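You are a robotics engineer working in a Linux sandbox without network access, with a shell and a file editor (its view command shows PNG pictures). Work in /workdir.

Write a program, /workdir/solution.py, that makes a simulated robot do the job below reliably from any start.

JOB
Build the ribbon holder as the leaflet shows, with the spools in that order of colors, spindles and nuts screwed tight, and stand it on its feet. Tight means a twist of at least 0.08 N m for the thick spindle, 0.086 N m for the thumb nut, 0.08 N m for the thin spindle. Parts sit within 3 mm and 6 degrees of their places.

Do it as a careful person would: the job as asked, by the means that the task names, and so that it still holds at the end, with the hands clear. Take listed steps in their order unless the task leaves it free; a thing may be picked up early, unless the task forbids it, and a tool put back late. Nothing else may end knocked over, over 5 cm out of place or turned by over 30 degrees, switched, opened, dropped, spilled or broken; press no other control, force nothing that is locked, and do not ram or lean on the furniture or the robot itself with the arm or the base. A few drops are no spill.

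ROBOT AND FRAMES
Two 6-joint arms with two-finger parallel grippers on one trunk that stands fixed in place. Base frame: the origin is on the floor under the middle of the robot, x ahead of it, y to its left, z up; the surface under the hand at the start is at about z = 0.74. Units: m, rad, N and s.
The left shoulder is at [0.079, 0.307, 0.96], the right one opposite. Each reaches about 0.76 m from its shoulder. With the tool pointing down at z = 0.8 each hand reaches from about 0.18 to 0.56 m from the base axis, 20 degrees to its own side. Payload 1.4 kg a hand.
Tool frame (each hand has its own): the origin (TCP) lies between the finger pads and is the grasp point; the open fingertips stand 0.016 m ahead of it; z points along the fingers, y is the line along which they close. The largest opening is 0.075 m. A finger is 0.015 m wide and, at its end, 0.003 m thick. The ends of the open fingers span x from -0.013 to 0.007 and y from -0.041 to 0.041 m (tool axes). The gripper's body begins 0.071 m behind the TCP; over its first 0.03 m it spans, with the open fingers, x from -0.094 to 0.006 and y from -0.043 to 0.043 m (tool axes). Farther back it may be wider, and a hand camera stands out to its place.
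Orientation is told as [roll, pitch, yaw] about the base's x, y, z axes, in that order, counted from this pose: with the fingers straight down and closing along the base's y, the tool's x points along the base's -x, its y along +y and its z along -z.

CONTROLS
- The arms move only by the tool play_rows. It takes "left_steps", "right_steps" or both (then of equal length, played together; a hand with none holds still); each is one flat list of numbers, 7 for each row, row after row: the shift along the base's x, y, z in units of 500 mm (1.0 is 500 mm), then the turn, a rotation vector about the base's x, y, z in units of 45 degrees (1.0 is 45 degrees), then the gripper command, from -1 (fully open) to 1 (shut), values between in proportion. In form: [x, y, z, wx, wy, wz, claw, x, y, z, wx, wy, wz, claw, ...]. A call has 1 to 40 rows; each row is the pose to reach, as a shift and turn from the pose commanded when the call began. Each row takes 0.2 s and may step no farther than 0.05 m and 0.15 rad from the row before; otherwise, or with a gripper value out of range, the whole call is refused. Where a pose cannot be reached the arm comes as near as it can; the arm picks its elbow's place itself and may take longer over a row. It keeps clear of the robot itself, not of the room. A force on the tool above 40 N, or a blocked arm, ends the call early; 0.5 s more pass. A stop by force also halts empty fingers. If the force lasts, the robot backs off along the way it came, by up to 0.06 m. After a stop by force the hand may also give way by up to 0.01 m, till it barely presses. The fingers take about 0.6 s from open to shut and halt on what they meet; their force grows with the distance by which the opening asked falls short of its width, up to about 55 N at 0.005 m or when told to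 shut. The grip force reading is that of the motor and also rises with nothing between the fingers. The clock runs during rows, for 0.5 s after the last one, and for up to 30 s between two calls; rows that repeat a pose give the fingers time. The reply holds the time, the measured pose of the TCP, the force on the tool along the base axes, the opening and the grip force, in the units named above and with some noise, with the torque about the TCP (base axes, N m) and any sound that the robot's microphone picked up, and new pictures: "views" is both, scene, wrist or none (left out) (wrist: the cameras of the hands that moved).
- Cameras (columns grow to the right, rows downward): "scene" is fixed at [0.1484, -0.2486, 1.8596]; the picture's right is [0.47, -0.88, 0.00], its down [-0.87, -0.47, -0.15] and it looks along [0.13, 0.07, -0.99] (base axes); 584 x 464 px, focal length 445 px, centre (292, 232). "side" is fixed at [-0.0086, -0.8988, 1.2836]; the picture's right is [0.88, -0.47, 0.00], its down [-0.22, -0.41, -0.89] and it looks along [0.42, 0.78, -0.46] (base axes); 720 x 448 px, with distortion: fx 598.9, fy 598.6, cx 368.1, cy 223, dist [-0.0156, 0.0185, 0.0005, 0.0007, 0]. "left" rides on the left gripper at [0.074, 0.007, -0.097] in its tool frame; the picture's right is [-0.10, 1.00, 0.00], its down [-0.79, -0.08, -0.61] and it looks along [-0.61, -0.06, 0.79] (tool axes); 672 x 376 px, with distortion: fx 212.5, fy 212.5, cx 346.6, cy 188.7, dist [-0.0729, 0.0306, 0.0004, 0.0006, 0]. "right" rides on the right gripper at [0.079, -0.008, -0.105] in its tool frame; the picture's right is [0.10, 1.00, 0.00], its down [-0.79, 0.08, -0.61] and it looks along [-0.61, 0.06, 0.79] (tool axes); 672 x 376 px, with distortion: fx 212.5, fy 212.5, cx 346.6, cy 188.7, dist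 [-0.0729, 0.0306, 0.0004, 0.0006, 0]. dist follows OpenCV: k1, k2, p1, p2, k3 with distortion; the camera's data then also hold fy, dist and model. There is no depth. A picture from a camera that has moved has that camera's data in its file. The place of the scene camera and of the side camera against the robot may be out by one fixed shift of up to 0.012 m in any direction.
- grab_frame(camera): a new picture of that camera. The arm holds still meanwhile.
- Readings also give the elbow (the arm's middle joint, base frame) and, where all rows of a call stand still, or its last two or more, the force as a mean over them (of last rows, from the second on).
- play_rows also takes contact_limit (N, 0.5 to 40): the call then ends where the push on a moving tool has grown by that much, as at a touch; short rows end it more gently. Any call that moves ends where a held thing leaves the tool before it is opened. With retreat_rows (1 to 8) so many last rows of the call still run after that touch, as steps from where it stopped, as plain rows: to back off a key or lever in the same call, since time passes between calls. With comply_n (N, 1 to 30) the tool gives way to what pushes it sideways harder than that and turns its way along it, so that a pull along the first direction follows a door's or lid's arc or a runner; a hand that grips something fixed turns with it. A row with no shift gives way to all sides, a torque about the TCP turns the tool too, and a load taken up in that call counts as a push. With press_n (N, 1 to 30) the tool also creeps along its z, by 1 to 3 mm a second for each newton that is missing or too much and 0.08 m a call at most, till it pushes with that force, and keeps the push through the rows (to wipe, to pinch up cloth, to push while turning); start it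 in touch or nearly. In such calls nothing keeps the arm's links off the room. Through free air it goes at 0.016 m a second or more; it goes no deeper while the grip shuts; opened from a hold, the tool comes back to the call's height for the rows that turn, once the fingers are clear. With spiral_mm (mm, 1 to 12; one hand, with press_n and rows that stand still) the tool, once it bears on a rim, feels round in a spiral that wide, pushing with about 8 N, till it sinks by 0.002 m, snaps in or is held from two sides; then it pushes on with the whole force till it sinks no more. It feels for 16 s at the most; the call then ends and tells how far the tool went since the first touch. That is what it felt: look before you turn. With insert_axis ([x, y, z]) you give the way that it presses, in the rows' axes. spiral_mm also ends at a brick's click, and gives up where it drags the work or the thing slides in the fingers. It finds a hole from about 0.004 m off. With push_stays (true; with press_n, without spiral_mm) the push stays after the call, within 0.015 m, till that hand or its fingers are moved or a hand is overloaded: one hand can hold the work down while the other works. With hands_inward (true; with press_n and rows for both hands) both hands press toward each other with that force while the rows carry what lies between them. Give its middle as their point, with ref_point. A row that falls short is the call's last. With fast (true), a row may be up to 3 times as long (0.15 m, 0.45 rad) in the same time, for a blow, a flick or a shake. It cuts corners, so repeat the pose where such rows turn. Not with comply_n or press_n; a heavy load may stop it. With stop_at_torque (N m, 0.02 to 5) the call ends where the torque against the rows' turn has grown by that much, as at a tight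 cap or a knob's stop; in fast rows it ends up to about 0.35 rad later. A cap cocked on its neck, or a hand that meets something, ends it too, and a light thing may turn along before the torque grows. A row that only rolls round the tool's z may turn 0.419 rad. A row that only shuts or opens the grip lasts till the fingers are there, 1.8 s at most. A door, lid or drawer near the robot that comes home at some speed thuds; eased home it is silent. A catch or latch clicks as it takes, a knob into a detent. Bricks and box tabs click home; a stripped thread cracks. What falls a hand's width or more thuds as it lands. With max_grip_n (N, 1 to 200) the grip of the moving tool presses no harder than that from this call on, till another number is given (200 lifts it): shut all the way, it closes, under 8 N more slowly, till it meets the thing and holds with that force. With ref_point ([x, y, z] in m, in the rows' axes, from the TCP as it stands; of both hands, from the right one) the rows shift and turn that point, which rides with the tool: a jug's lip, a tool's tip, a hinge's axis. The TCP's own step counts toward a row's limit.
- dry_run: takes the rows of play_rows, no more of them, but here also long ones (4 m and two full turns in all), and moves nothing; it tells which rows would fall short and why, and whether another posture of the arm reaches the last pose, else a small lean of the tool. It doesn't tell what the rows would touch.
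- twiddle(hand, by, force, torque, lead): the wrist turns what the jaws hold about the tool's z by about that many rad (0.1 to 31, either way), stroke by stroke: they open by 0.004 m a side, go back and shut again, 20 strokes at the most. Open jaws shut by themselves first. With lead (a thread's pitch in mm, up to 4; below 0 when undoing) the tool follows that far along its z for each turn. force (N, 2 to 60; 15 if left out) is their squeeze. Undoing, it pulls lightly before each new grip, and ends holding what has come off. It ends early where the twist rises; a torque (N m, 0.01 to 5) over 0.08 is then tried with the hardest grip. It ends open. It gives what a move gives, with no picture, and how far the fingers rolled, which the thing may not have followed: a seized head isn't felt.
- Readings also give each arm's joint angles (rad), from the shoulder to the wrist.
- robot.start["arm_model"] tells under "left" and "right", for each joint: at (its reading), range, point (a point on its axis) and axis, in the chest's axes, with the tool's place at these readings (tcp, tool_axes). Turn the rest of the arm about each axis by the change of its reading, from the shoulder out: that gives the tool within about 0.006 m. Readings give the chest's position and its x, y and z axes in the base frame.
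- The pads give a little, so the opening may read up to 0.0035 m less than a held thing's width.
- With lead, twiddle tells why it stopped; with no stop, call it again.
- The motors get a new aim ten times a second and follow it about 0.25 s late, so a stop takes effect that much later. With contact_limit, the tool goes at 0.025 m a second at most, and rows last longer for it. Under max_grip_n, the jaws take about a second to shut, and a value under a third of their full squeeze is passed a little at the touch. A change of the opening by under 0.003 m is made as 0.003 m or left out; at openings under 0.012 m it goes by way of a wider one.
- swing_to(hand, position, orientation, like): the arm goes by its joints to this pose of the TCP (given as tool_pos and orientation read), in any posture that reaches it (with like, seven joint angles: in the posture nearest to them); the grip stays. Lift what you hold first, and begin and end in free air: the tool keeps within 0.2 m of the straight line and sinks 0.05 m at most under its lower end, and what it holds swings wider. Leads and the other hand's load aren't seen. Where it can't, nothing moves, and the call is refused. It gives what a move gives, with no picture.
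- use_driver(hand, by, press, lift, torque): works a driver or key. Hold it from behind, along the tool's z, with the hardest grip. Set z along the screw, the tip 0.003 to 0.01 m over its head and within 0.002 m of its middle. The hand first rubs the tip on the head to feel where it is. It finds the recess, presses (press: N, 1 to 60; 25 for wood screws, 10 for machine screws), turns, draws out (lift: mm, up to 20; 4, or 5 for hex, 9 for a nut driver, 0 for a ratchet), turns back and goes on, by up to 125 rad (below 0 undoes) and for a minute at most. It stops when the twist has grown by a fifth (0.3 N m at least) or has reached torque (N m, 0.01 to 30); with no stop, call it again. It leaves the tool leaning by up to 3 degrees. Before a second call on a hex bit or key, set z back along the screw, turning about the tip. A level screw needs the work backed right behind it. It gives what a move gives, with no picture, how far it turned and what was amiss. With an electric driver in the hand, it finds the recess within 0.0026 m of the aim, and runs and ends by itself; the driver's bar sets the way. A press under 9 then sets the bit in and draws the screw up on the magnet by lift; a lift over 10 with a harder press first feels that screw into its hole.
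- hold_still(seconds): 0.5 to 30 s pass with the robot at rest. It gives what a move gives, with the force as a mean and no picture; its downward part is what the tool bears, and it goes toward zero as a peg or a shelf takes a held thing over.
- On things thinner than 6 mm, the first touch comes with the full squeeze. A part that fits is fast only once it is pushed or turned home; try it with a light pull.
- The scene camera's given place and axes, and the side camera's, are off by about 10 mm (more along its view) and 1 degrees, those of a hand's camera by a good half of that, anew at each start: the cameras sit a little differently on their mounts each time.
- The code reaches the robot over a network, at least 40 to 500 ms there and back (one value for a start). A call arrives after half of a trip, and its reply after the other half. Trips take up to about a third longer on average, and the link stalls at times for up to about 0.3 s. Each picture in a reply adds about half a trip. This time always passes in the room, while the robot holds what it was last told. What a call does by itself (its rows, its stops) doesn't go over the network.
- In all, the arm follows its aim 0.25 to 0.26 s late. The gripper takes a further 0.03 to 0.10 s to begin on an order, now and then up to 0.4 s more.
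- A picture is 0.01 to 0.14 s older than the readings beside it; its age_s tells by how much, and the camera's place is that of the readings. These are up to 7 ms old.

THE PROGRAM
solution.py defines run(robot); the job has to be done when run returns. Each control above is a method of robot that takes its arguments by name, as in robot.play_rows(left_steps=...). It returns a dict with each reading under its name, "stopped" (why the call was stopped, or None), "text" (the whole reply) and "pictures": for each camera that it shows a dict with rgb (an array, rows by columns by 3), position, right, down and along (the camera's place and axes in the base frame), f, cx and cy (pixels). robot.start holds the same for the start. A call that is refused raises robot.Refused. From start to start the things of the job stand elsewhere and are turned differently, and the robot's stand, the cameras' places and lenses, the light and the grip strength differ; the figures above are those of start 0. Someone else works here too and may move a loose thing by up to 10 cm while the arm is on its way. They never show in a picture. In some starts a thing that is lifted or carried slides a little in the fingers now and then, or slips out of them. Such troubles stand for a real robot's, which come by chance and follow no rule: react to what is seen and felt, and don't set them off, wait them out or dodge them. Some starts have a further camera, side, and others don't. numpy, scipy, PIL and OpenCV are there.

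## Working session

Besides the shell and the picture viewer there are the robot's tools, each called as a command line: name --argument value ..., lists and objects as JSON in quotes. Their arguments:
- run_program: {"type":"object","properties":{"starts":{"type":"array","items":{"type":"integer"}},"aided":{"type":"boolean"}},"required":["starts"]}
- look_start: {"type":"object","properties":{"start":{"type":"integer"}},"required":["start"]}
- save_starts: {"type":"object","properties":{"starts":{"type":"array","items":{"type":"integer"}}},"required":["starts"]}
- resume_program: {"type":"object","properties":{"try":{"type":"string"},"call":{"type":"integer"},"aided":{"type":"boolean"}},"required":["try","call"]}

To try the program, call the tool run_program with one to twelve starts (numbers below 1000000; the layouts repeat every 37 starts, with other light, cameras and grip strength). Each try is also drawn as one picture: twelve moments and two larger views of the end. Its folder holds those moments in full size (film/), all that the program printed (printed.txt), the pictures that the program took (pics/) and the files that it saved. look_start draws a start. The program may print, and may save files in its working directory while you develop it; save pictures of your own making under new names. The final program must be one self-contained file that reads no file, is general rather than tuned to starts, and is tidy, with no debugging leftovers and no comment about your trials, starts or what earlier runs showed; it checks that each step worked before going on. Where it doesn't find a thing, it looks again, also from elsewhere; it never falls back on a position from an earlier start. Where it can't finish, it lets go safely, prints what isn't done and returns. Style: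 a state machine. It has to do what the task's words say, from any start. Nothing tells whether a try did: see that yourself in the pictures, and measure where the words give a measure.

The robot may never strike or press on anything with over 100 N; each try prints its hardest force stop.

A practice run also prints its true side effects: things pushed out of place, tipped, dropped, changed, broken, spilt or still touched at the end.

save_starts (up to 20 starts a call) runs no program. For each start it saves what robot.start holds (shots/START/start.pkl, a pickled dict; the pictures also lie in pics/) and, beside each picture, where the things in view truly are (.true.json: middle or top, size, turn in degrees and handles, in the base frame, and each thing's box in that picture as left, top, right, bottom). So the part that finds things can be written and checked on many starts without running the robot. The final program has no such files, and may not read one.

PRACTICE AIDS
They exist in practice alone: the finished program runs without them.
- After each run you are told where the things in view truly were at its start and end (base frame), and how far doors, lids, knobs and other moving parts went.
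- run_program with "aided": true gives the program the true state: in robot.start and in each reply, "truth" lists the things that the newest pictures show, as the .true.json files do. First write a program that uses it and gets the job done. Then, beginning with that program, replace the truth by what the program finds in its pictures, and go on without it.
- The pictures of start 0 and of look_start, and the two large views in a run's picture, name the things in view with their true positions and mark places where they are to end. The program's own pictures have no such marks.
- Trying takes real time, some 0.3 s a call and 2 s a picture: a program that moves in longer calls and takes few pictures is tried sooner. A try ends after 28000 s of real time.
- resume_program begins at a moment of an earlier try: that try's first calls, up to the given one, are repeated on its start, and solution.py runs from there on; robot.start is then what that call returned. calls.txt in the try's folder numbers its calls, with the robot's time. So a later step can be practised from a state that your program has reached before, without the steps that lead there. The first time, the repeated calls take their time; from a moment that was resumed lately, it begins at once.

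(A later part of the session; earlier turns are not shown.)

```bash
cd /workdir; cat src/p4_vision.py src/p5_calibration.py
```

```text
# ---------------------------------------------------------------------------
# Vision
# ---------------------------------------------------------------------------


# A thing lies level, or leans on one of the board's edges.
LEANS = ((0, 0, 0), (0, 0.33, 0), (0, -0.33, 0), (0.33, 0, 0), (-0.33, 0, 0))


def sample(image, pixels):
    """Interpolates an image at an array of pixel positions."""
    flat = pixels.reshape(-1, 2).astype(np.float32)
    padded = np.pad(flat, ((0, -len(flat) % 256 or 256), (0, 0))).reshape(-1, 256, 2)
    values = cv2.remap(image, padded, None, cv2.INTER_LINEAR, borderMode=cv2.BORDER_REPLICATE)
    return values.reshape(-1, *image.shape[2:])[:len(flat)].reshape(
        pixels.shape[:-1] + image.shape[2:])


class View:
    """A picture of a hand's camera, with the state of the arm that took it."""

    def __init__(self, arm, picture):
        self.arm, self.joints, self.opening = arm, arm.joints, arm.opening
        self.rgb = np.ascontiguousarray(picture["rgb"], np.uint8)
        self.focal = np.array([picture["f"], picture.get("fy", picture["f"])])
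        self.centre = np.array([picture["cx"], picture["cy"]])
        self.distortion = picture.get("dist", np.zeros(5))
        self.marks = {}
        self.place()

    def place(self):
        """Puts the camera where the arm's calibration now has it."""
        self.tool = self.arm.true_pose(self.joints)
        self.camera = self.tool @ self.arm.mount

    def project(self, points):
        local = (points - self.camera.p) @ self.camera.R
        depth = np.maximum(local[..., 2], 0.2 * np.abs(local[..., :2]).max(-1) + 1e-6)
        x, y = local[..., 0] / depth, local[..., 1] / depth
        k1, k2, p1, p2, k3 = self.distortion
        r2 = x * x + y * y
        gain = 1 + r2 * (k1 + r2 * (k2 + r2 * k3))
        return self.centre + self.focal * np.stack([
            x * gain + 2 * p1 * x * y + p2 * (r2 + 2 * x * x),
            y * gain + 2 * p2 * x * y + p1 * (r2 + 2 * y * y)], -1)

    def rays(self, pixels):
        """Directions of pixels in the camera's frame."""
        matrix = np.diag([*self.focal, 1.0])
        matrix[:2, 2] = self.centre
        flat = cv2.undistortPoints(np.array(pixels, float).reshape(-1, 1, 2), matrix,
                                   np.array(self.distortion))[:, 0]
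        return unit(np.column_stack([flat, np.ones(len(flat))]))

    def hand_solids(self):
        return [(self.tool, PALM)] + [
            (self.tool.shifted(side * self.opening / 2 * self.tool.R[:, 1]), finger)
            for side, finger in FINGERS.items()]

    def shows(self, points, others=()):
        """Which points are in the picture and not behind the hand or other things."""
        pixels = self.project(points)
        seen = ((pixels > 4) & (pixels < np.array(self.rgb.shape[1::-1]) - 5)).all(-1)
        screens = [(pose, solid, 0.002) for pose, solid in self.hand_solids()]
        screens += [(thing.pose, solid, 0.001) for thing in others for solid in thing.all_solids]
        for pose, solid, grown in screens:
            local = pose.inverse()
            seen &= ~solid.hides(local(self.camera.p), local(points), grown)
        return seen

    def outline(self, thing, pose, others=()):
        """Visible edge samples of a thing: points, normals in the picture, signedness."""
        edges = thing.edges(pose.inverse()(self.camera.p))
        edges = edges[self.shows(pose(edges[:, :3]), others)]
        points = pose(edges[:, :3])
        along = unit(self.project(points + 1e-4 * edges[:, 3:6] @ pose.R.T) - self.project(points))
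        return points, along[:, ::-1] * (-1, 1), edges[:, 6] > 0

    @functools.lru_cache(maxsize=4)
    def smooth(self):
        return cv2.GaussianBlur(self.rgb.astype(np.float32), (0, 0), 0.6)

    @functools.lru_cache(maxsize=4)
    def grain(self):
        """Per pixel, the doubled direction of the edge there; short where it is faint."""
        image = np.sqrt(cv2.GaussianBlur(self.rgb.astype(np.float32), (0, 0), 1.1) + 4)
        dx, dy = (cv2.Sobel(image, -1, *order, scale=1 / 8) for order in ((1, 0), (0, 1)))
        xx, yy, xy = (dx * dx).sum(2), (dy * dy).sum(2), (dx * dy).sum(2)
        return np.dstack([xx - yy, 2 * xy]) / (xx + yy + 0.25 ** 2)[..., None]

    def warmth(self, others=()):
        """Per pixel, how much more red than blue there is; NaN where the table is hidden."""
        image = np.log(self.smooth() + 8)
        warmth = image[..., 0] - image[..., 2]
        hidden = np.pad(np.zeros(np.array(warmth.shape) - 2, np.uint8), 1, constant_values=1)
        screens = [(thing.pose, solid) for thing in others for solid in thing.all_solids]
        for pose, solid in self.hand_solids() + screens:
            corners = pose(solid.corners)
            if ((corners - self.camera.p) @ self.camera.axis).max() > 0:
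                hull = cv2.convexHull(self.project(corners).round().astype(np.int32))
                cv2.fillConvexPoly(hidden, hull, 1)
        hidden = cv2.dilate(hidden, np.ones((7, 7), np.uint8)) > 0
        return np.where(hidden, np.nan, warmth - np.percentile(warmth[~hidden], 35))

    def edge_offsets(self, pixels, normals, signed, reach):
        """How far along its normal the edge nearest each pixel lies, and how strong it is."""
        steps = np.arange(-round(2 * reach) - 2, round(2 * reach) + 3) / 2
        line = pixels[:, None] + steps[:, None] * normals[:, None]
        along = (normals[:, ::-1] * (-1, 1))[:, None]
        profile = sum(sample(self.smooth(), line + k * along) for k in (-1, 0, 1)) / 3
        whiteness = profile.min(2)
        slope = np.where(signed[:, None], 1.7 * (whiteness[:, 2:] - whiteness[:, :-2]),
                         np.linalg.norm(profile[:, 2:] - profile[:, :-2], axis=2))
        before, middle, after = slope[:, :-2], slope[:, 1:-1], slope[:, 2:]
        peaks = np.where((middle >= before) & (middle > after), middle.clip(0), 0)
        best = (np.sqrt(peaks) * np.exp(-0.5 * (steps[2:-2] / reach) ** 2)).argmax(1)
        at = np.arange(len(best)), best
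        bend = np.maximum(2 * middle[at] - before[at] - after[at], 1e-6)
        return steps[2:-2][best] + np.clip(0.25 * (after[at] - before[at]) / bend, -0.5, 0.5), peaks[at]

    def flatten(self, height, radius, cell):
        """The level plane at a height as seen from above: its points and their colours."""
        ticks = np.arange(-radius, radius, cell)
        x, y = np.meshgrid(ticks + self.camera.p[0], ticks + self.camera.p[1])
        points = np.dstack([x, y, np.full_like(x, height)])
        return points, sample(self.smooth(), self.project(points))


def nudged(pose, step, axes):
    """A pose after a small shift and turn, both given in some axes."""
    return Pose(pose.p + axes @ step[:3], turn(axes @ step[3:]) @ pose.R)


def fit(thing, views, start, spread, others=(), axes=np.eye(3), reaches=(3, 2, 1.5, 1.5)):
    """Lays a thing's edges on those of the pictures.

    `spread` is how far its pose may be from `start`: three shifts and three
    turns in `axes`. Returns the pose, the share of its visible edges that
    were met, and their number.
    """
    step, spread = np.zeros(6), np.array(spread, float) + 1e-7
    for reach in reaches:
        pose = nudged(start, step, axes)
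        slopes, offsets, weights = [np.zeros((0, 6))], [], []
        for view in views:
            points, normals, signed = view.outline(thing, pose, others)
            if not len(points):
                continue
            pixels = view.project(points)
            offset, strength = view.edge_offsets(pixels, normals, signed, reach)
            moves = [np.broadcast_to(axis, points.shape) for axis in axes.T]
            moves += [np.cross(axis, points - pose.p) for axis in axes.T]
            moved = view.project(points + 1e-5 * np.array(moves))
            slopes.append(((moved - pixels) * normals).sum(2).T / 1e-5)
            offsets += list(offset)
            weights += list(strength ** 2 / (strength ** 2 + 6.0 ** 2))
        if len(offsets) < 12:
            return start, 0.0, len(offsets)
        slopes, offsets, weights = np.vstack(slopes), np.array(offsets), np.array(weights)
        change = np.zeros(6)
        for scale in (1.5, 0.8, 0.4, 0.25, 0.25):
            trust = weights / (1 + ((offsets - slopes @ change) / (scale * reach)) ** 2)
            change = np.linalg.solve(
                slopes.T @ (slopes * trust[:, None]) + np.diag(spread ** -2),
                slopes.T @ (trust * offsets) - step / spread ** 2)
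        step = step + change
    met = (np.abs(offsets - slopes @ change) < 0.8) & (weights > 0.4)
    return nudged(start, step, axes), float(met.mean()), len(met)


def search(thing, views, starts, shifts, others=()):
    """The pose, among shifts of some poses, at which a thing's edges match best."""
    best = (-1.0, starts[0])
    for start in starts:
        total, count = np.zeros(len(shifts)), 0
        for view in views:
            points, normals, _ = view.outline(thing, start, others)
            every = max(1, len(points) // 60)
            points, (nx, ny) = points[::every], normals[::every].T
            doubled = np.column_stack([nx * nx - ny * ny, 2 * nx * ny])
            for first in range(0, len(shifts), 2000) if len(points) else ():
                pixels = view.project(shifts[first:first + 2000, None] + points)
                total[first:first + 2000] += (sample(view.grain(), pixels) * doubled).sum((1, 2))
            count += len(points)
        score = total.max() / (count + 10)
        if score > best[0]:
            best = score, start.shifted(shifts[total.argmax()])
    return best[1], float(best[0])


def grid(cell, *reaches, axes=np.eye(3)):
    """Shifts that fill a box, which reaches so far along each of the axes."""
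    ticks = [cell * np.arange(-round(reach / cell), round(reach / cell) + 1)
             for reach in (*reaches, 0, 0)[:3]]
    return np.stack(np.meshgrid(*ticks), -1).reshape(-1, 3) @ axes.T


def ring_colour(view, spool, pose):
    """Name of the ribbon colour on a spool's face, if it is one."""
    bore, inner, outer, _, _ = spool.size
    rings = [pose(circle(radius, 0)[:, :3]) for radius in ((inner + outer) / 2, (bore + inner) / 2)]
    seen = view.shows(rings[0]) & view.shows(rings[1])
    if seen.sum() < 8:
        return None
    colour, white = (np.median(sample(view.smooth(), view.project(ring[seen])), 0) for ring in rings)
    distance = np.linalg.norm(pose.p - view.camera.p)
    misses = {}
    for name, (share, _) in SPOOLS.items():
        # From afar, blur mixes the ribbon's colour and the dark bore into the white.
        for mixed in np.linspace(0, min(0.85, 1.8 * distance), 7):
            ratio = np.log(np.array(share) / (1 - mixed + mixed * np.array(share)))
            miss = np.log((colour + 1) / (white + 1)) - ratio
            misses[name, mixed] = np.linalg.norm(miss - 0.6 * miss.mean()) / np.linalg.norm(ratio)
    name, mixed = min(misses, key=misses.get)
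    return name if misses[name, mixed] < 0.33 else None


def fit_spool(view, spool, start, others=()):
    """A spool's pose from the rings on its face in one picture, with the share met."""
    scale = view.focal[0] / np.linalg.norm(start.p - view.camera.p)
    reaches = [max(1.2, scale * reach) for reach in (0.003, 0.002, 0.0015, 0.001)]
    pose, met, count = fit(spool, [view], start, (0.03,) * 3 + (0.3, 0.3, 0), others,
                           start.R, reaches)
    return pose, met * min(1.0, count / 36)


def spot_spools(view):
    """The spools that a picture shows lying about: colour -> pose of the upper face."""
    cell = 0.0015
    points, colours = view.flatten(BOARD + 0.025, 0.42, cell)
    whiteness = np.log(colours.min(2) + 15)
    radii = cell * np.hypot(*np.meshgrid(np.arange(-22, 23), np.arange(-22, 23)))
    match = 0
    for size, scale in itertools.product((NARROW, BROAD), (0.88, 1.0, 1.13)):
        bore, inner, outer, rim = scale * np.array(size[:4])
        white = ((radii > bore) & (radii < inner)) | ((radii > outer) & (radii < rim))
        face = cv2.GaussianBlur(white.astype(np.float32), (0, 0), 0.9)
        mask = ((radii > bore + 0.8 * cell) & (radii < rim - cell / 2)).astype(np.float32)
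        face = (face - face[mask > 0].mean()) * mask
        mean, square = (cv2.filter2D(x, -1, mask / mask.sum()) for x in (whiteness, whiteness ** 2))
        spread = np.sqrt(np.maximum(square - mean ** 2, 0) + 0.04 ** 2)
        match = np.maximum(match, cv2.filter2D(whiteness, -1, face) / spread
                           / np.linalg.norm(face) / math.sqrt(mask.sum()))
    peaks = (match > 0.3) & (match == cv2.dilate(match, np.ones((21, 21), np.uint8)))
    places = points[peaks][np.argsort(-match[peaks])]
    found = {}
    for place in places[view.shows(places)][:30]:
        best, level = (0.7, None, None), {}
        for tilt, size in itertools.product(LEANS, (NARROW, BROAD)):
            if any(tilt) and (best[1] or level[size] < 0.25):
                continue
            spool = make_spool("spool", size)
            sight = place - view.camera.p
            start = Pose(view.camera.p + sight * (BOARD + size[4] - view.camera.p[2]) / sight[2],
                         turn(tilt))
            pose, met = fit_spool(view, spool, start)
            level.setdefault(size, met)
            name = ring_colour(view, spool, pose) if met > best[0] else None
            if name and SPOOLS[name][1] is size and abs(pose.p[2] - start.p[2]) < 0.05:
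                best = met, name, pose
        if best[1] and best[1] not in found:
            found[best[1]] = best[2]
    return found


MAP_CELL = 0.003
MAP = np.stack(np.meshgrid(np.arange(0.12, 0.85, MAP_CELL), np.arange(-0.78, 0.7, MAP_CELL),
                           indexing="ij"), -1)


def warmth_map(views, heights, others=()):
    """The warmth of colour that the pictures agree on over the table, at some heights."""
    layers = []
    for view in views:
        warmth = view.warmth(others)
        for height in heights:
            points = np.dstack([MAP, np.full(MAP.shape[:2], height)])
            near = np.linalg.norm(points - view.camera.p, axis=2) < 0.6
            layers.append(np.where(near, sample(warmth, view.project(points)), np.nan))
    layers = np.sort(layers, axis=0)
    counts = np.isfinite(layers).sum(0)
    return np.nan_to_num(np.take_along_axis(layers, (0.4 * counts).astype(int)[None], 0)[0])


def footprints(warmth, solids, height, yaws, rim=0.012):
    """Where a map is warm within a cut through some solids and not around it.

    Yields level poses with their contrast, the best first.
    """
    middle = np.mean([solid.middle for solid in solids], 0) * (1, 1, 0)
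    reach = max(span(solid.middle - middle) + solid.reach for solid in solids) + rim
    offsets = grid(MAP_CELL, reach, reach)
    side = round(math.sqrt(len(offsets)))
    contrasts = []
    for yaw in yaws:
        points = offsets @ about(2, yaw) + middle + height * UP
        gaps = np.min([solid.distance(points) for solid in solids], 0).reshape(side, side).T
        inside, around = gaps < 0, (gaps > MAP_CELL) & (gaps < MAP_CELL + rim)
        contrasts.append(cv2.filter2D(warmth, -1, inside / inside.sum() - around / around.sum()))
    best, turns = np.max(contrasts, 0), np.argmax(contrasts, 0)
    peaks = best == cv2.dilate(best, np.ones((15, 15), np.uint8))
    for at in sorted(zip(*np.nonzero(peaks & (best > 0.05))), key=lambda at: -best[at]):
        axes = about(2, yaws[turns[at]])
        yield Pose(np.append(MAP[at], 0) - axes @ middle, axes), float(best[at])

# ---------------------------------------------------------------------------
# Calibration of the arms and their cameras
# ---------------------------------------------------------------------------

FINGERTIPS = np.array([(0.005, -0.0385, 0.015), (0.005, 0.0385, 0.015)])
# Expected size of an arm's unknowns: joint offsets, sag, play, camera shift and turn.
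DOUBTS = np.array([[0.04] * 6, [0, 0.003, 0.003, 0.006, 0.006, 0], [0, 0, 0, 0.006, 0.006, 0],
                   [0.01] * 3 + [0.012] * 3])


def fingertip_rays(views):
    """Directions of the open fingertips, which stay sharp in the mean of many pictures."""
    view, zoom, half = views[0], 4, 30
    mean = np.mean([np.log(v.rgb.mean(2, dtype=np.float32) + 10) for v in views], 0)
    tips = []
    for column, row in view.project(view.tool(FINGERTIPS)).round().astype(int):
        window = cv2.resize(mean[row - half:row + half, column - half:column + half], None,
                            fx=zoom, fy=zoom, interpolation=cv2.INTER_CUBIC)
        dark = window < (np.percentile(window, 3) + np.median(window)) / 2
        _, labels, stats, _ = cv2.connectedComponentsWithStats(dark.astype(np.uint8))
        finger = labels == 1 + stats[1:, cv2.CC_STAT_AREA].argmax()
        top = finger.any(1).argmax()
        middle = np.nonzero(finger[top:top + zoom])[1].mean()
        tips.append((np.array([middle, top - 0.5]) + 0.5) / zoom - 0.5 + (column - half, row - half))
    return view.rays(tips)


def gather_sightings(views):
    """Each landmark's likeliest pose, and the sightings that agree with it."""
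    poses, sightings = {}, []
    for name in sorted({name for view in views for name in view.marks}):
        seen = [(view, view.camera @ view.marks[name]) for view in views if name in view.marks]
        places = np.array([pose.p for _, pose in seen])
        ranges = np.array([np.linalg.norm(view.marks[name].p) for view, _ in seen])
        agree = np.linalg.norm(places[:, None] - places, axis=2) < 0.02 + 0.08 * ranges
        members = np.nonzero(agree[(agree @ ranges ** -2).argmax()])[0]
        poses[name] = seen[members[ranges[members].argmin()]][1]
        sightings += [(seen[i][0], name) for i in members]
    return poses, sightings


def calibrate(arms, views):
    """Adjusts arms, cameras and landmarks until all sightings agree.

    The landmarks are the spools and points of the threaded panel. Returns
    their poses and the median miss in pixels.
    """
    poses, sightings = gather_sightings(views)
    if not poses:
        raise Trouble("no spool is to be seen")
    names = list(poses)
    heights = np.array([BOARD + (SPOOLS[name][1][4] if name in SPOOLS else PANEL) for name in names])
    free = DOUBTS > 0
    size = int(free.sum())
    data = []
    for arm in arms:
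        mine = [(view, name) for view, name in sightings if view.arm is arm]
        data.append((np.reshape([view.joints for view, _ in mine], (-1, 6)),
                     np.array([names.index(name) for _, name in mine], int),
                     np.reshape([view.marks[name].p for view, name in mine], (-1, 3)),
                     fingertip_rays([view for view in views if view.arm is arm])))

    def unpack(x, index):
        values = np.zeros(DOUBTS.shape)
        values[free] = x[index * size:(index + 1) * size] * DOUBTS[free]
        return values[:3], nudged(arms[index].given_mount, values[3], np.eye(3))

    def misses(x):
        places = x[2 * size:].reshape(-1, 3) / 100
        rows = []
        for index, (joints, which, seen, tips) in enumerate(data):
            errors, mount = unpack(x, index)
            points, axes = chain(arms[index].hand, joints + joint_errors(errors, joints))
            local = mount.inverse()(np.einsum("nji,nj->ni", axes, places[which] - points[-1]))
            ranges = np.linalg.norm(local, axis=1) / np.linalg.norm(seen, axis=1)
            rows.append(np.column_stack([400 * (unit(local) - unit(seen)), 20 * (ranges - 1)]))
            rows.append(np.pad(800 * (unit(mount.inverse()(FINGERTIPS)) - tips), ((0, 0), (0, 1))))
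        rows.append(np.pad((places[:, 2] - heights)[:, None] / 0.0005, ((0, 0), (0, 3))))
        return np.vstack(rows)

    x = np.concatenate([np.zeros(2 * size)] + [100 * poses[name].p for name in names])
    prior = np.diag((np.arange(len(x)) < 2 * size) + 1e-4)
    for scale in (30, 15, 8, 4, 2, 2, 2, 2):
        miss = misses(x)
        slopes = np.array([(misses(x + 1e-4 * e) - miss).ravel() for e in np.eye(len(x))]) / 1e-4
        trust = np.repeat(1 / (1 + (miss ** 2).sum(1) / scale ** 2), 4)
        x = x - np.linalg.solve((slopes * trust) @ slopes.T + prior,
                                (slopes * trust) @ miss.ravel() + (prior > 1) @ x)
    for index, arm in enumerate(arms):
        arm.errors, arm.mount = unpack(x, index)
    for view in views:
        view.place()
    poses = gather_sightings(views)[0]
    for name, place in zip(names, x[2 * size:].reshape(-1, 3) / 100):
        poses[name].p = place
    return poses, float(np.median(np.linalg.norm(misses(x)[:, :3], axis=1))) / 2
```

```bash
cd /workdir; cat src/p6_scene.py src/p7_survey.py src/p8a_planning.py
```

```text
# ---------------------------------------------------------------------------
# The scene, and ways through it
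# ---------------------------------------------------------------------------

BOARD_HALF = np.array([0.19, 0.44])
RACK_X, RACK_Y, RACK_TOP = -0.125, {"thick": -0.26, "thin": -0.31, "rail": -0.36}, 0.014
ROOM = Thing("room", [box((-1, -2, 0), (2, 2, TABLE)), box((-0.3, -0.42, 0), (0.125, 0.42, 0.92)),
                      box((-0.1, -0.06, 0), (0.08, 0.06, 2))], pose=Pose())

# Within this space the robot may refuse a pose, to keep clear of itself.
NEAR_BODY = box((-0.3, -0.55, 0), (0.17, 0.55, 1.04))


def make_board(pose):
    """The board with its two racks and, behind it, the space of the leaflet."""
    outline = [BOARD_HALF * signs for signs in ((-1, -1), (1, -1), (1, 1), (-1, 1))]
    board = Thing("board", [Plate(outline, TABLE - BOARD, 0)], pose=pose)
    board.plain_solids = [
        box((-0.142, -0.385, 0), (-0.108, -0.235, RACK_TOP)),
        box((-0.012, -0.355, 0), (0.022, -0.245, 0.017)),
        Solid([(x, y, z) for y in (-0.5, 0.5)
               for x, z in ((0.205, -0.01), (0.36, 0.25), (0.36, 0.8), (0.6, 0.8), (0.6, -0.01))])]
    return board


def arm_points(arm, joints, opening, laden=True):
    """Centres and radii of spheres that cover a hand, its load and its forearm."""
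    joints = joints + joint_errors(arm.errors, joints)
    (_, elbow, wrist, hub, tcp), axes = chain(arm.hand, joints)
    tool = Pose(tcp, axes)
    skin = [finger.skin(0.008) + (0, side * opening / 2, 0) for side, finger in FINGERS.items()]
    skin.append(PALM.skin(0.014))
    if arm.load and laden:
        skin += [arm.held(solid.skin(0.01)) for solid in arm.load.all_solids]
    camera = arm.mount((0, 0, -0.008))
    groups = [(tool(np.vstack(skin)), 0.0), (tool([camera]), 0.024),
              (tool(np.linspace(camera, (-0.01, 0, -0.12), 4)), 0.015),
              (np.linspace(tool((-0.044, 0, -0.12)), hub, 2), 0.045),
              (np.array([hub, wrist, hub + 0.04 * unit(wrist - elbow)]), 0.05),
              (np.linspace(wrist, elbow, 5), 0.045)]
    return (np.vstack([points for points, _ in groups]),
            np.concatenate([np.full(len(points), radius) for points, radius in groups]))


class Scene:
    """What is known of the things on the table."""

    def __init__(self, arms):
        self.arms, self.things, self.board = arms, {}, None

    @property
    def racks(self):
        return Thing("racks", self.board.plain_solids, pose=self.board.pose)

    def standing(self, *but):
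        """The things that are neither in a hand nor excepted."""
        held = [arm.load for arm in self.arms]
        return [thing for thing in self.things.values() if thing not in but and thing not in held]

    def screens(self, thing):
        """All other things, which may hide one from a camera; the loads are where the hands are."""
        for arm in self.arms:
            if arm.load:
                arm.load.pose = arm.pose @ arm.held
        return [other for other in self.things.values() if other is not thing]

    def clearance(self, arm, joints, opening=None, but=()):
        """The least gap between an arm and anything else, counted up to 0.05 m."""
        opening = arm.opening if opening is None else opening
        points, radii = arm_points(arm, joints, opening, arm.load not in but)
        gap = 0.05
        low, high = points.min(0) - 0.1, points.max(0) + 0.1
        fixtures = [thing for thing in (ROOM, self.board) if thing and thing not in but]
        for thing in fixtures + self.standing(*but):
            local = None
            for solid in thing.all_solids:
                middle = thing.pose(solid.middle)
                if np.linalg.norm(middle - middle.clip(low, high)) < solid.reach:
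                    local = thing.pose.inverse()(points) if local is None else local
                    gap = min(gap, (solid.distance(local) - radii).min())
        for other in self.arms:
            if other not in (arm, *but) and np.linalg.norm(other.pose.p - points[0]) < 0.5:
                theirs, sizes = arm_points(other, other.joints, other.opening)
                mine, theirs = (np.vstack([np.column_stack(both)[:-16:6], np.column_stack(both)[-16:]])
                                for both in ((points, radii), (theirs, sizes)))
                gaps = cdist(mine[:, :3], theirs[:, :3]) - mine[:, 3:] - theirs[:, 3]
                gap = min(gap, gaps.min() - 0.005)
        return float(gap)

    def allows(self, arm, joints):
        points, radii = arm_points(arm, joints, WIDEST, False)
        return (NEAR_BODY.distance(points) > radii).all() or arm.is_allowed(joints)

    def route(self, arm, goal, but=()):
        """Stations of a clear way from where an arm is to some joint readings."""
        start = arm.aimed_joints
        ends = [(forward(arm.hand, end).p, self.clearance(arm, end, but=but)) for end in (start, goal)]

        def risk(first, second):
            """By how much a leg's gaps are less than wanted; near the ends, less is wanted."""
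            shortfall = 0.0
            for joints in arm.rows_to(first, second, 0.02):
                place, gap = forward(arm.hand, joints).p, self.clearance(arm, joints, but=but)
                wanted = min(room - 0.003 + 0.15 * max(0, np.linalg.norm(place - end) - 0.03)
                             for end, room in ends)
                if gap < min(0.007, wanted):
                    return math.inf
                shortfall = max(shortfall, min(0.025, wanted) - gap)
            return shortfall

        def escapes(joints):
            pose = forward(arm.hand, joints)
            raised = [inverse(arm.hand, pose.backed(back).shifted(rise * UP)).clip(LOWEST_JOINTS, HIGHEST_JOINTS)
                      for back, rise in ((0, 0.04), (0, 0.09), (0, 0.15), (0.035, 0.02))]
            drawn_in = [np.array([joints[0], *(q + part * (RESTING - q))[1:4], *joints[4:]])
                        for q, part in ((raised[0], 0.4), (raised[1], 1.0))]
            return [joints, *raised, *drawn_in, drawn_in[1] * (1, 1, 1, 1, 0, 0)]

        nodes = escapes(start) + escapes(goal)[::-1]
        queue, done = [(0.0, [0], True)], set()
        while queue[0][0] < math.inf:
            cost, path, checked = heapq.heappop(queue)
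            if path[-1] in done:
                continue
            if not checked:
                heapq.heappush(queue, (cost + 150 * risk(nodes[path[-2]], nodes[path[-1]]), path, True))
            elif path[-1] == len(nodes) - 1:
                return [nodes[index] for index in path[1:]]
            else:
                done.add(path[-1])
                for index, node in enumerate(nodes):
                    step = np.linalg.norm((node - nodes[path[-1]]) * (1, 1, 1, 0.6, 0.6, 0.3))
                    heapq.heappush(queue, (cost + step + 0.05, path + [index], False))
        raise Trouble(f"there is no clear way for the {arm.hand} arm")

    def travel(self, arm, goal, but=()):
        """Takes an arm through free air to a pose or to joint readings."""
        joints = arm.solve(goal) if isinstance(goal, Pose) else goal
        arm.follow(self.route(arm, joints, but), 0.03 if arm.load else 0.04)

    def view_from(self, arm, goal):
        self.travel(arm, goal)
        arm.shake([arm.aimed_joints], views="wrist")
        return arm.look()

    def park(self, arm):
        parked = RESTING + (0.5 * np.sign(ROOT[arm.hand][1]), 0, 0, 0, 0, 0)
        if np.abs(arm.joints - parked).max() > 0.1:
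            self.travel(arm, parked)

    def make_way(self, arm):
        """Parks the other arm."""
        self.park(self.arms[1 - self.arms.index(arm)])

    def on_board(self, points, margin=0.0):
        return (np.abs(self.board.pose.inverse()(points)[..., :2]) < BOARD_HALF - margin).all()

# ---------------------------------------------------------------------------
# Finding things
# ---------------------------------------------------------------------------

# Postures of the right arm, high over the table, from which to look first.
LOOKOUTS = np.array([
    (-0.75, 0.1, 1.8, 1.4, 0.1, -0.7), (-0.35, 0.45, 1.35, 1.45, 0.0, -1.2),
    (-0.1, -0.25, 2.0, 1.4, 0.0, 0.0), (0.15, 0.55, 1.2, 1.45, 0.15, 1.4),
    (0.45, 0.0, 1.85, 1.4, -0.15, 0.2), (0.6, 0.5, 1.15, 1.45, 0.0, -0.9),
    (0.95, 0.3, 1.5, 1.4, 0.0, 0.2)])
MIRROR = {"right": np.ones(6), "left": np.array([-1, 1, 1, 1, -1, -1])}
# How far a pose may be off, in three shifts and three turns.
LYING = (0.01, 0.01, 0.001, 0.005, 0.005, 0.1)
LYING_NEAR = (0.01, 0.01, 0.002, 0.015, 0.015, 0.1)
STANDING = (0.01, 0.01, 0.0004, 0.1, 0.1, 0.0)
IN_SLOT = (0.01, 0.01, 0.002, 0.01, 0.05, 0.05)
IN_HAND = (0.002, 0.001, 0.002, 0.015, 0.03, 0.02)
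PANEL_MARKS = {"panel 1": (-0.035, -0.07, 0), "panel 2": (-0.035, 0.07, 0), "panel 3": (0.035, 0, 0)}
# The plain panel in its rack, in the board's frame.
RACKED = Pose((0.011, -0.3, 0.045), [(0, 0, 1), (0, -1, 0), (1, 0, 0)])


def nearest_views(views, thing, pose, count):
    """The views that show most of a thing, from closest by."""
    def worth(view):
        return len(view.outline(thing, pose)[0]) / np.linalg.norm(view.camera.p - pose.p)
    return sorted(views, key=worth)[-count:]


def pin_down(thing, views, start, reach, spread, others=(), yaws=(0.0,)):
    """A thing's pose within some reach of a guess, and the share of its edges met."""
    starts = [start.turned(about(2, yaw)) for yaw in yaws]
    pose, _ = search(thing, views, starts, grid(max(0.0015, reach / 20), reach, reach), others)
    pose, met, count = fit(thing, views, pose, spread, others)
    return pose, met * min(1.0, count / 24)


def find_flat_panel(panel, views):
    warmth = warmth_map(views, [BOARD + PANEL]).clip(0, 0.6)
    best = (0.0, None)
    for guess, _ in itertools.islice(footprints(
            warmth, panel.solids, -PANEL / 2, np.radians(np.arange(0, 360, 6))), 3):
        guess = guess.shifted((BOARD + PANEL) * UP)
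        near = nearest_views(views, panel, guess, 3)
        for half_turn in (0, math.pi):
            pose, met = pin_down(panel, near, guess.turned(about(2, half_turn)), 0.012, LYING)
            best = max(best, (met, pose), key=lambda pair: pair[0])
    return best[1] if best[0] > 0.4 else None


def find_board(views):
    """The board's pose, from the wood that stands in its racks and from its edges."""
    warmth = warmth_map(views, BOARD + np.array([0.04, 0.06, 0.08])).clip(0, 0.4)
    stock = [solid for name, y in RACK_Y.items() for solid in rod_solids(name, (RACK_X, y))]
    stock.append(Solid(RACKED(make_panel("plain panel").solids[0].corners)))
    board = Thing("board", make_board(None).solids)
    best = (0.0, None)
    for guess, _ in itertools.islice(footprints(
            warmth, stock, 0.06, np.radians(np.arange(-15, 16, 3))), 3):
        starts = [guess.shifted(BOARD * UP).turned(about(2, yaw), guess((-0.06, -0.3, 0)))
                  for yaw in np.radians(np.arange(-4, 4.1, 1))]
        pose, _ = search(board, views, starts, grid(0.004, 0.016, 0.024))
        pose, met, _ = fit(board, views, pose, LYING, reaches=(5, 3, 2, 1.5))
        best = max(best, (met, pose), key=lambda pair: pair[0])
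        if met > 0.4:
            break
    return best[1] if best[0] > 0.2 else None


def find_nuts(views, scene):
    """Poses of what looks like a thumb nut and is nothing else that is known."""
    known = [thing for thing in scene.standing() if thing.name not in NUTS]
    warmth = warmth_map(views, [BOARD + 0.011], known).clip(0.5, 1.3)
    found = []
    for pose, contrast in footprints(warmth, [Cylinder(0.012, -1e-3, 1e-3)], 0, [0.0], 0.009):
        pose = pose.shifted((BOARD + NUT_HEIGHT) * UP)
        on_table = (np.abs(scene.board.pose.inverse()(pose.p)[:2]) < BOARD_HALF + (0.04, 0.1)).all()
        apart = all(solid.distance(thing.pose.inverse()(pose.p - 0.008 * UP)) > 0.008
                    for thing in known for solid in thing.solids)
        if contrast > 0.2 and on_table and apart:
            found.append(pose)
    return found


def mark_spools(view):
    view.marks.update({name: view.camera.inverse() @ pose
                       for name, pose in spot_spools(view).items()})


def mark_panel(view, panel, others):
    """Notes where a picture has the threaded panel, if it shows it well."""
    if np.linalg.norm(view.camera.p - panel.pose.p) > 0.45:
        return
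    pose, _ = search(panel, [view], [panel.pose], grid(0.002, 0.02, 0.02), others)
    pose, met, count = fit(panel, [view], pose, (0.01,) * 3 + (0.03,) * 3, others)
    if met > 0.7 and count > 110:
        view.marks.update({name: view.camera.inverse() @ pose @ Pose(point)
                           for name, point in PANEL_MARKS.items()})


def postures_facing(arm, points):
    """Yields many postures over the table, with the camera's distance to the points it shows."""
    low, high = (-1.0, 0.0, 0.7, -0.7, -0.5, -1.9), (1.2, 1.2, 1.9, 0.25, 0.5, 1.9)
    postures = np.random.default_rng(0).uniform(low, high, (12000, 6)) * MIRROR[arm.hand]
    postures[:, 3] += math.pi - postures[:, 1] - postures[:, 2]
    (*_, tcps), axes = chain(arm.hand, postures + joint_errors(arm.errors, postures))
    local = arm.mount.inverse()(np.einsum("nji,nmj->nmi", axes, points - tcps[:, None]))
    x, y, z = np.moveaxis(local, -1, 0)
    shown = (np.abs(x) < 1.2 * z) & (-0.7 * z < y) & (y < 0.4 * np.abs(x) - 0.2 * z)
    for joints, distances in zip(postures, np.where(shown, np.linalg.norm(local, axis=2), np.inf)):
        if np.isfinite(distances).any() and joint_room(joints) > 0.02:
            yield joints, distances


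def varied_postures(scene, arm, landmarks, count, used):
    """Postures, as unlike each other and those used as may be, that show landmarks from near by."""
    choices = []
    for joints, distances in itertools.islice(postures_facing(arm, landmarks), 1500):
        if (np.isfinite(distances).sum() >= 3 and 0.82 < arm.true_pose(joints).p[2] < 0.96
                and scene.clearance(arm, joints) > 0.04):
            choices.append((joints, np.linalg.norm(1 / np.maximum(distances, 0.22))))
    chosen = []
    while choices and len(chosen) < count:
        chosen.append(max(choices, key=lambda choice: choice[1] * min(
            [2.0] + [np.linalg.norm((choice[0] - joints) * (1.5, 2, 2, 2, 2, 0.6))
                     for joints in used + chosen]))[0])
    return sorted(chosen, key=lambda joints: joints[5])

# ---------------------------------------------------------------------------
# Planning of grasps and places
# ---------------------------------------------------------------------------

YAWS = np.radians(np.arange(0, 360, 15))
# Leans of the hand on a round part: forward to reach far, backward to work near the body.
SMALL_LEAN = (0.0, 0.13, 0.26)
FORWARD_LEAN = (*SMALL_LEAN, 0.39, 0.5, 0.6)
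ANY_LEAN = (*FORWARD_LEAN, 0.75, 0.9, -0.13, -0.26, -0.39, -0.5, -0.6, -0.75, -0.9)
PAD = np.array([-0.003, 0.0, 0.009])
FINGER_ROOM = 0.009
Stance = collections.namedtuple("Stance", "cost pose held")


def in_fingers(tips, lean=0.0):
    """Pose in the tool's frame of a round thing, with the fingertips at a level of it."""
    axes = (about(1, -lean) @ TOOL_DOWN).T
    return Pose(PAD - (tips + 0.007 * math.cos(lean) + 0.01 * abs(math.sin(lean))) * axes[:, 2], axes)


def way_in(pose):
    return [pose.backed(distance) for distance in (0, 0.025, 0.055)]


def best_stance(scene, arm, target, helds, opening, way=way_in, but=(), yaws=YAWS):
    """The best tool pose that has a round thing, held in one of some ways, at a target.

    `way` gives for a tool pose all those that have to be in reach and clear.
    Near the base and near the vertical the arm is at its most exact.
    """
    options = []
    for held, yaw in itertools.product(helds, yaws):
        pose = target @ Pose(R=about(2, yaw)) @ held.inverse()
        if joint_room(inverse(arm.hand, pose)) < -0.1:
            continue
        stations = np.array([arm.solve(station) for station in way(pose)])
        room = joint_room(stations)
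        if room > 0.0:
            hub = span(pose(-HUB_TO_TCP) - ROOT[arm.hand])
            cost = (2 * max(0.0, hub - 0.4) + 0.5 * angle_between(pose.axis, -UP)
                    + 0.3 * angle_between(pose.axis, -target.axis) + max(0.0, 0.12 - room)
                    + 0.01 * abs(stations[0, 5] - arm.joints[5]))
            options.append((Stance(cost, pose, held), stations))
    best, but = None, [*but, *scene.arms]
    touched = [thing for thing in scene.things.values() if thing.pose is target]
    for stance, stations in sorted(options, key=lambda option: option[0].cost):
        if best and best.cost < stance.cost:
            break
        if all(scene.clearance(arm, joints, opening, but) > 0.0015 for joints in stations):
            gap = min(scene.clearance(arm, joints, opening, [ROOM, scene.board, *touched, *but])
                      for joints in stations)
            stance = stance._replace(cost=stance.cost + 25 * max(0.0, 0.012 - gap))
            if (not best or stance.cost < best.cost) and all(
                    scene.allows(arm, joints) for joints in (stations[0], stations[-1])):
                best = stance
    return best


def grasp_for(scene, arm, thing, leans):
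    """How an arm can take a round thing, if it can."""
    tilted = angle_between(thing.pose.axis, UP) > 0.1
    helds = [in_fingers(thing.tips + rise, lean)
             for rise in ((0, 0.003) if tilted else (0,)) for lean in leans]
    return best_stance(scene, arm, thing.pose, helds, min(WIDEST, thing.width + 2 * FINGER_ROOM))


def orbit(arm, target, held, first, last, step):
    """Tool poses that turn a held thing on the spot, from one roll of the wrist to another."""
    def turned(yaw):
        return target @ Pose(R=about(2, yaw)) @ held.inverse()

    ends = []
    for roll in (first, last):
        yaw = 0.0
        for _ in range(4):
            yaw += wrap(arm.solve(turned(yaw))[5] - roll)
        ends.append(yaw)
    swing = first - last + wrap(ends[1] - ends[0] - (first - last))
    return [turned(ends[0] + part) for part in np.linspace(0, swing, 1 + math.ceil(abs(swing) / step))]


def gap_to(thing, points):
    """How near some points come to a thing."""
    local = thing.pose.inverse()(points)
    return min(solid.distance(local).min() for solid in thing.all_solids)


RIM = np.vstack([segment((*start, -0.005), (*end, -0.005), 0.012)[:, :3] for start, end
                 in zip(panel_outline(), np.roll(panel_outline(), -1, axis=0))]
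                + [[(x, y, -0.005) for x, y in panel_outline()]])
HOLES = np.array([(*HOLE[name], 0) for name in ("thick", "thin")])


def track(start, goal, step=0.01):
    """Poses of the holder as it slides from one place to another."""
    length = max(span(goal.p - start.p), 0.12 * abs(wrap(goal.yaw - start.yaw)))
    return [start.toward(goal, part) for part in np.linspace(0, 1, 2 + int(length / step))]


def crowds(places, thing, start, goal):
    """At which places a loose part would be in the holder's way, or too near its goal to be taken."""
    swept = np.vstack([pose(RIM) for pose in track(start, goal, 0.02)])
    return ((cdist(places[:, :2], swept[:, :2]).min(1) < thing.width / 2 + 0.02)
            | (cdist(places[:, :2], goal(RIM)[:, :2]).min(1) < 0.058))


def plan_slide(scene, holder, unfitness, yaws):
    """The best place for the holder, and the loose parts that lie in its way there."""
    here = settled(holder.pose)
    loose = [thing for thing in scene.standing() if thing.name in LOOSE]
    fixed = [scene.racks, *scene.standing(holder, *loose)]
    least_gap = min([0.012] + [gap_to(thing, here(RIM)) - 0.003 for thing in fixed])
    moves = sorted((0.12 + span(shift) + 0.04 * abs(yaw), yaw, *shift)
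                   for shift in grid(0.015, 0.24, 0.3) for yaw in yaws)
    best = (unfitness(here), None, [])
    for effort, yaw, *shift in moves:
        if effort > best[0]:
            break
        goal = here.shifted(shift).turned(about(2, yaw))
        supported = scene.on_board(goal(RIM), -0.045) and scene.on_board(goal(HOLES), 0.012)
        cost = effort + unfitness(goal) if supported else math.inf
        cost += 0.15 * (cost < best[0] and not scene.on_board(goal(RIM), -0.018))
        if cost < best[0]:
            swept = np.vstack([pose(RIM) for pose in track(here, goal, 0.02)])
            if min(gap_to(thing, swept) for thing in fixed) > least_gap:
                in_way = [thing for thing in loose if crowds(thing.pose.p[None], thing, here, goal)[0]]
                best = min(best, (cost + 0.12 * len(in_way), goal, in_way), key=lambda b: b[0])
    if best[0] == math.inf:
        raise Trouble("there is no place on the board at which the holder can be worked on")
    return best[1:]


def free_places(scene, arm, holder_goal=None):
    """Level poses on the board for an arm's load, those handiest for the right arm first."""
    thing = arm.load
    places = scene.board.pose(grid(0.015, *(BOARD_HALF - thing.width / 2 - 0.012)))
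    cost = 0.3 * cdist([thing.pose.p[:2]], places[:, :2])[0] + 3 * np.maximum(0, 0.29 - places[:, 0])
    for hand, reach, weight in (("right", 0.44, 3), ("right", 0.53, 10),
                                (arm.hand, 0.46 - 0.16 * arm.held.axis[0], 3)):
        cost += weight * np.maximum(0, cdist([ROOT[hand][:2]], places[:, :2])[0] - reach)
    for other in [scene.racks, *scene.standing(thing)]:
        local = other.pose.inverse()(places + 0.008 * UP)
        gaps = np.min([solid.distance(local) for solid in other.all_solids], 0) - thing.width / 2
        if other.name in LOOSE:
            gaps = cdist([other.pose.p[:2]], places[:, :2])[0] - (other.width + thing.width) / 2
        cost += np.where(gaps < 0.018, np.inf, 4 * np.maximum(0, 0.045 - gaps))
    here = scene.things[HOLDER].pose
    for shift in 0.01 * grid(1, 1, 1):
        cost[crowds(places + shift, thing, here, holder_goal or here)] = np.inf
    return [Pose((*places[index, :2], BOARD + thing.height))
            for index in np.argsort(cost) if np.isfinite(cost[index])]


ON_FEET = Pose((0, 0, 0.045), about(1, -math.pi / 2))


def settled(pose):
    """The holder at rest on the board near a pose: lying on its threaded panel, or on its feet."""
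    rest = Pose((0, 0, PANEL)) if pose.axis[2] > 0.7 else ON_FEET
    return Pose((*pose.p[:2], BOARD), about(2, bearing(pose.R[:, 1]) - math.pi / 2)) @ rest


def plan_standing(scene, arm):
    """The tool pose, not far off, that stands the holder in an arm's hand on its feet."""
    feet = [(-0.045, y, z) for y in (-0.088, 0.088) for z in (-PANEL, BODY + PANEL)]
    options = []
    for place, yaw in itertools.product(scene.board.pose(grid(0.02, *BOARD_HALF)), YAWS):
        stand = Pose(place, about(2, yaw)) @ ON_FEET
        if span(place - arm.pose.p) < 0.3 and scene.on_board(stand(feet), 0.015):
            pose = stand @ arm.held.inverse()
            joints, hub = inverse(arm.hand, pose), span(pose(-HUB_TO_TCP) - ROOT[arm.hand])
            if joint_room(joints) > 0.15:
                options.append((np.linalg.norm(joints - arm.joints) + 10 * max(0.0, hub - 0.42), pose))
    for _, pose in sorted(options, key=lambda option: option[0]):
        if scene.clearance(arm, arm.solve(pose.shifted(0.012 * UP))) > 0.009:
            return pose
    raise Trouble("there is no place to stand the holder")
```

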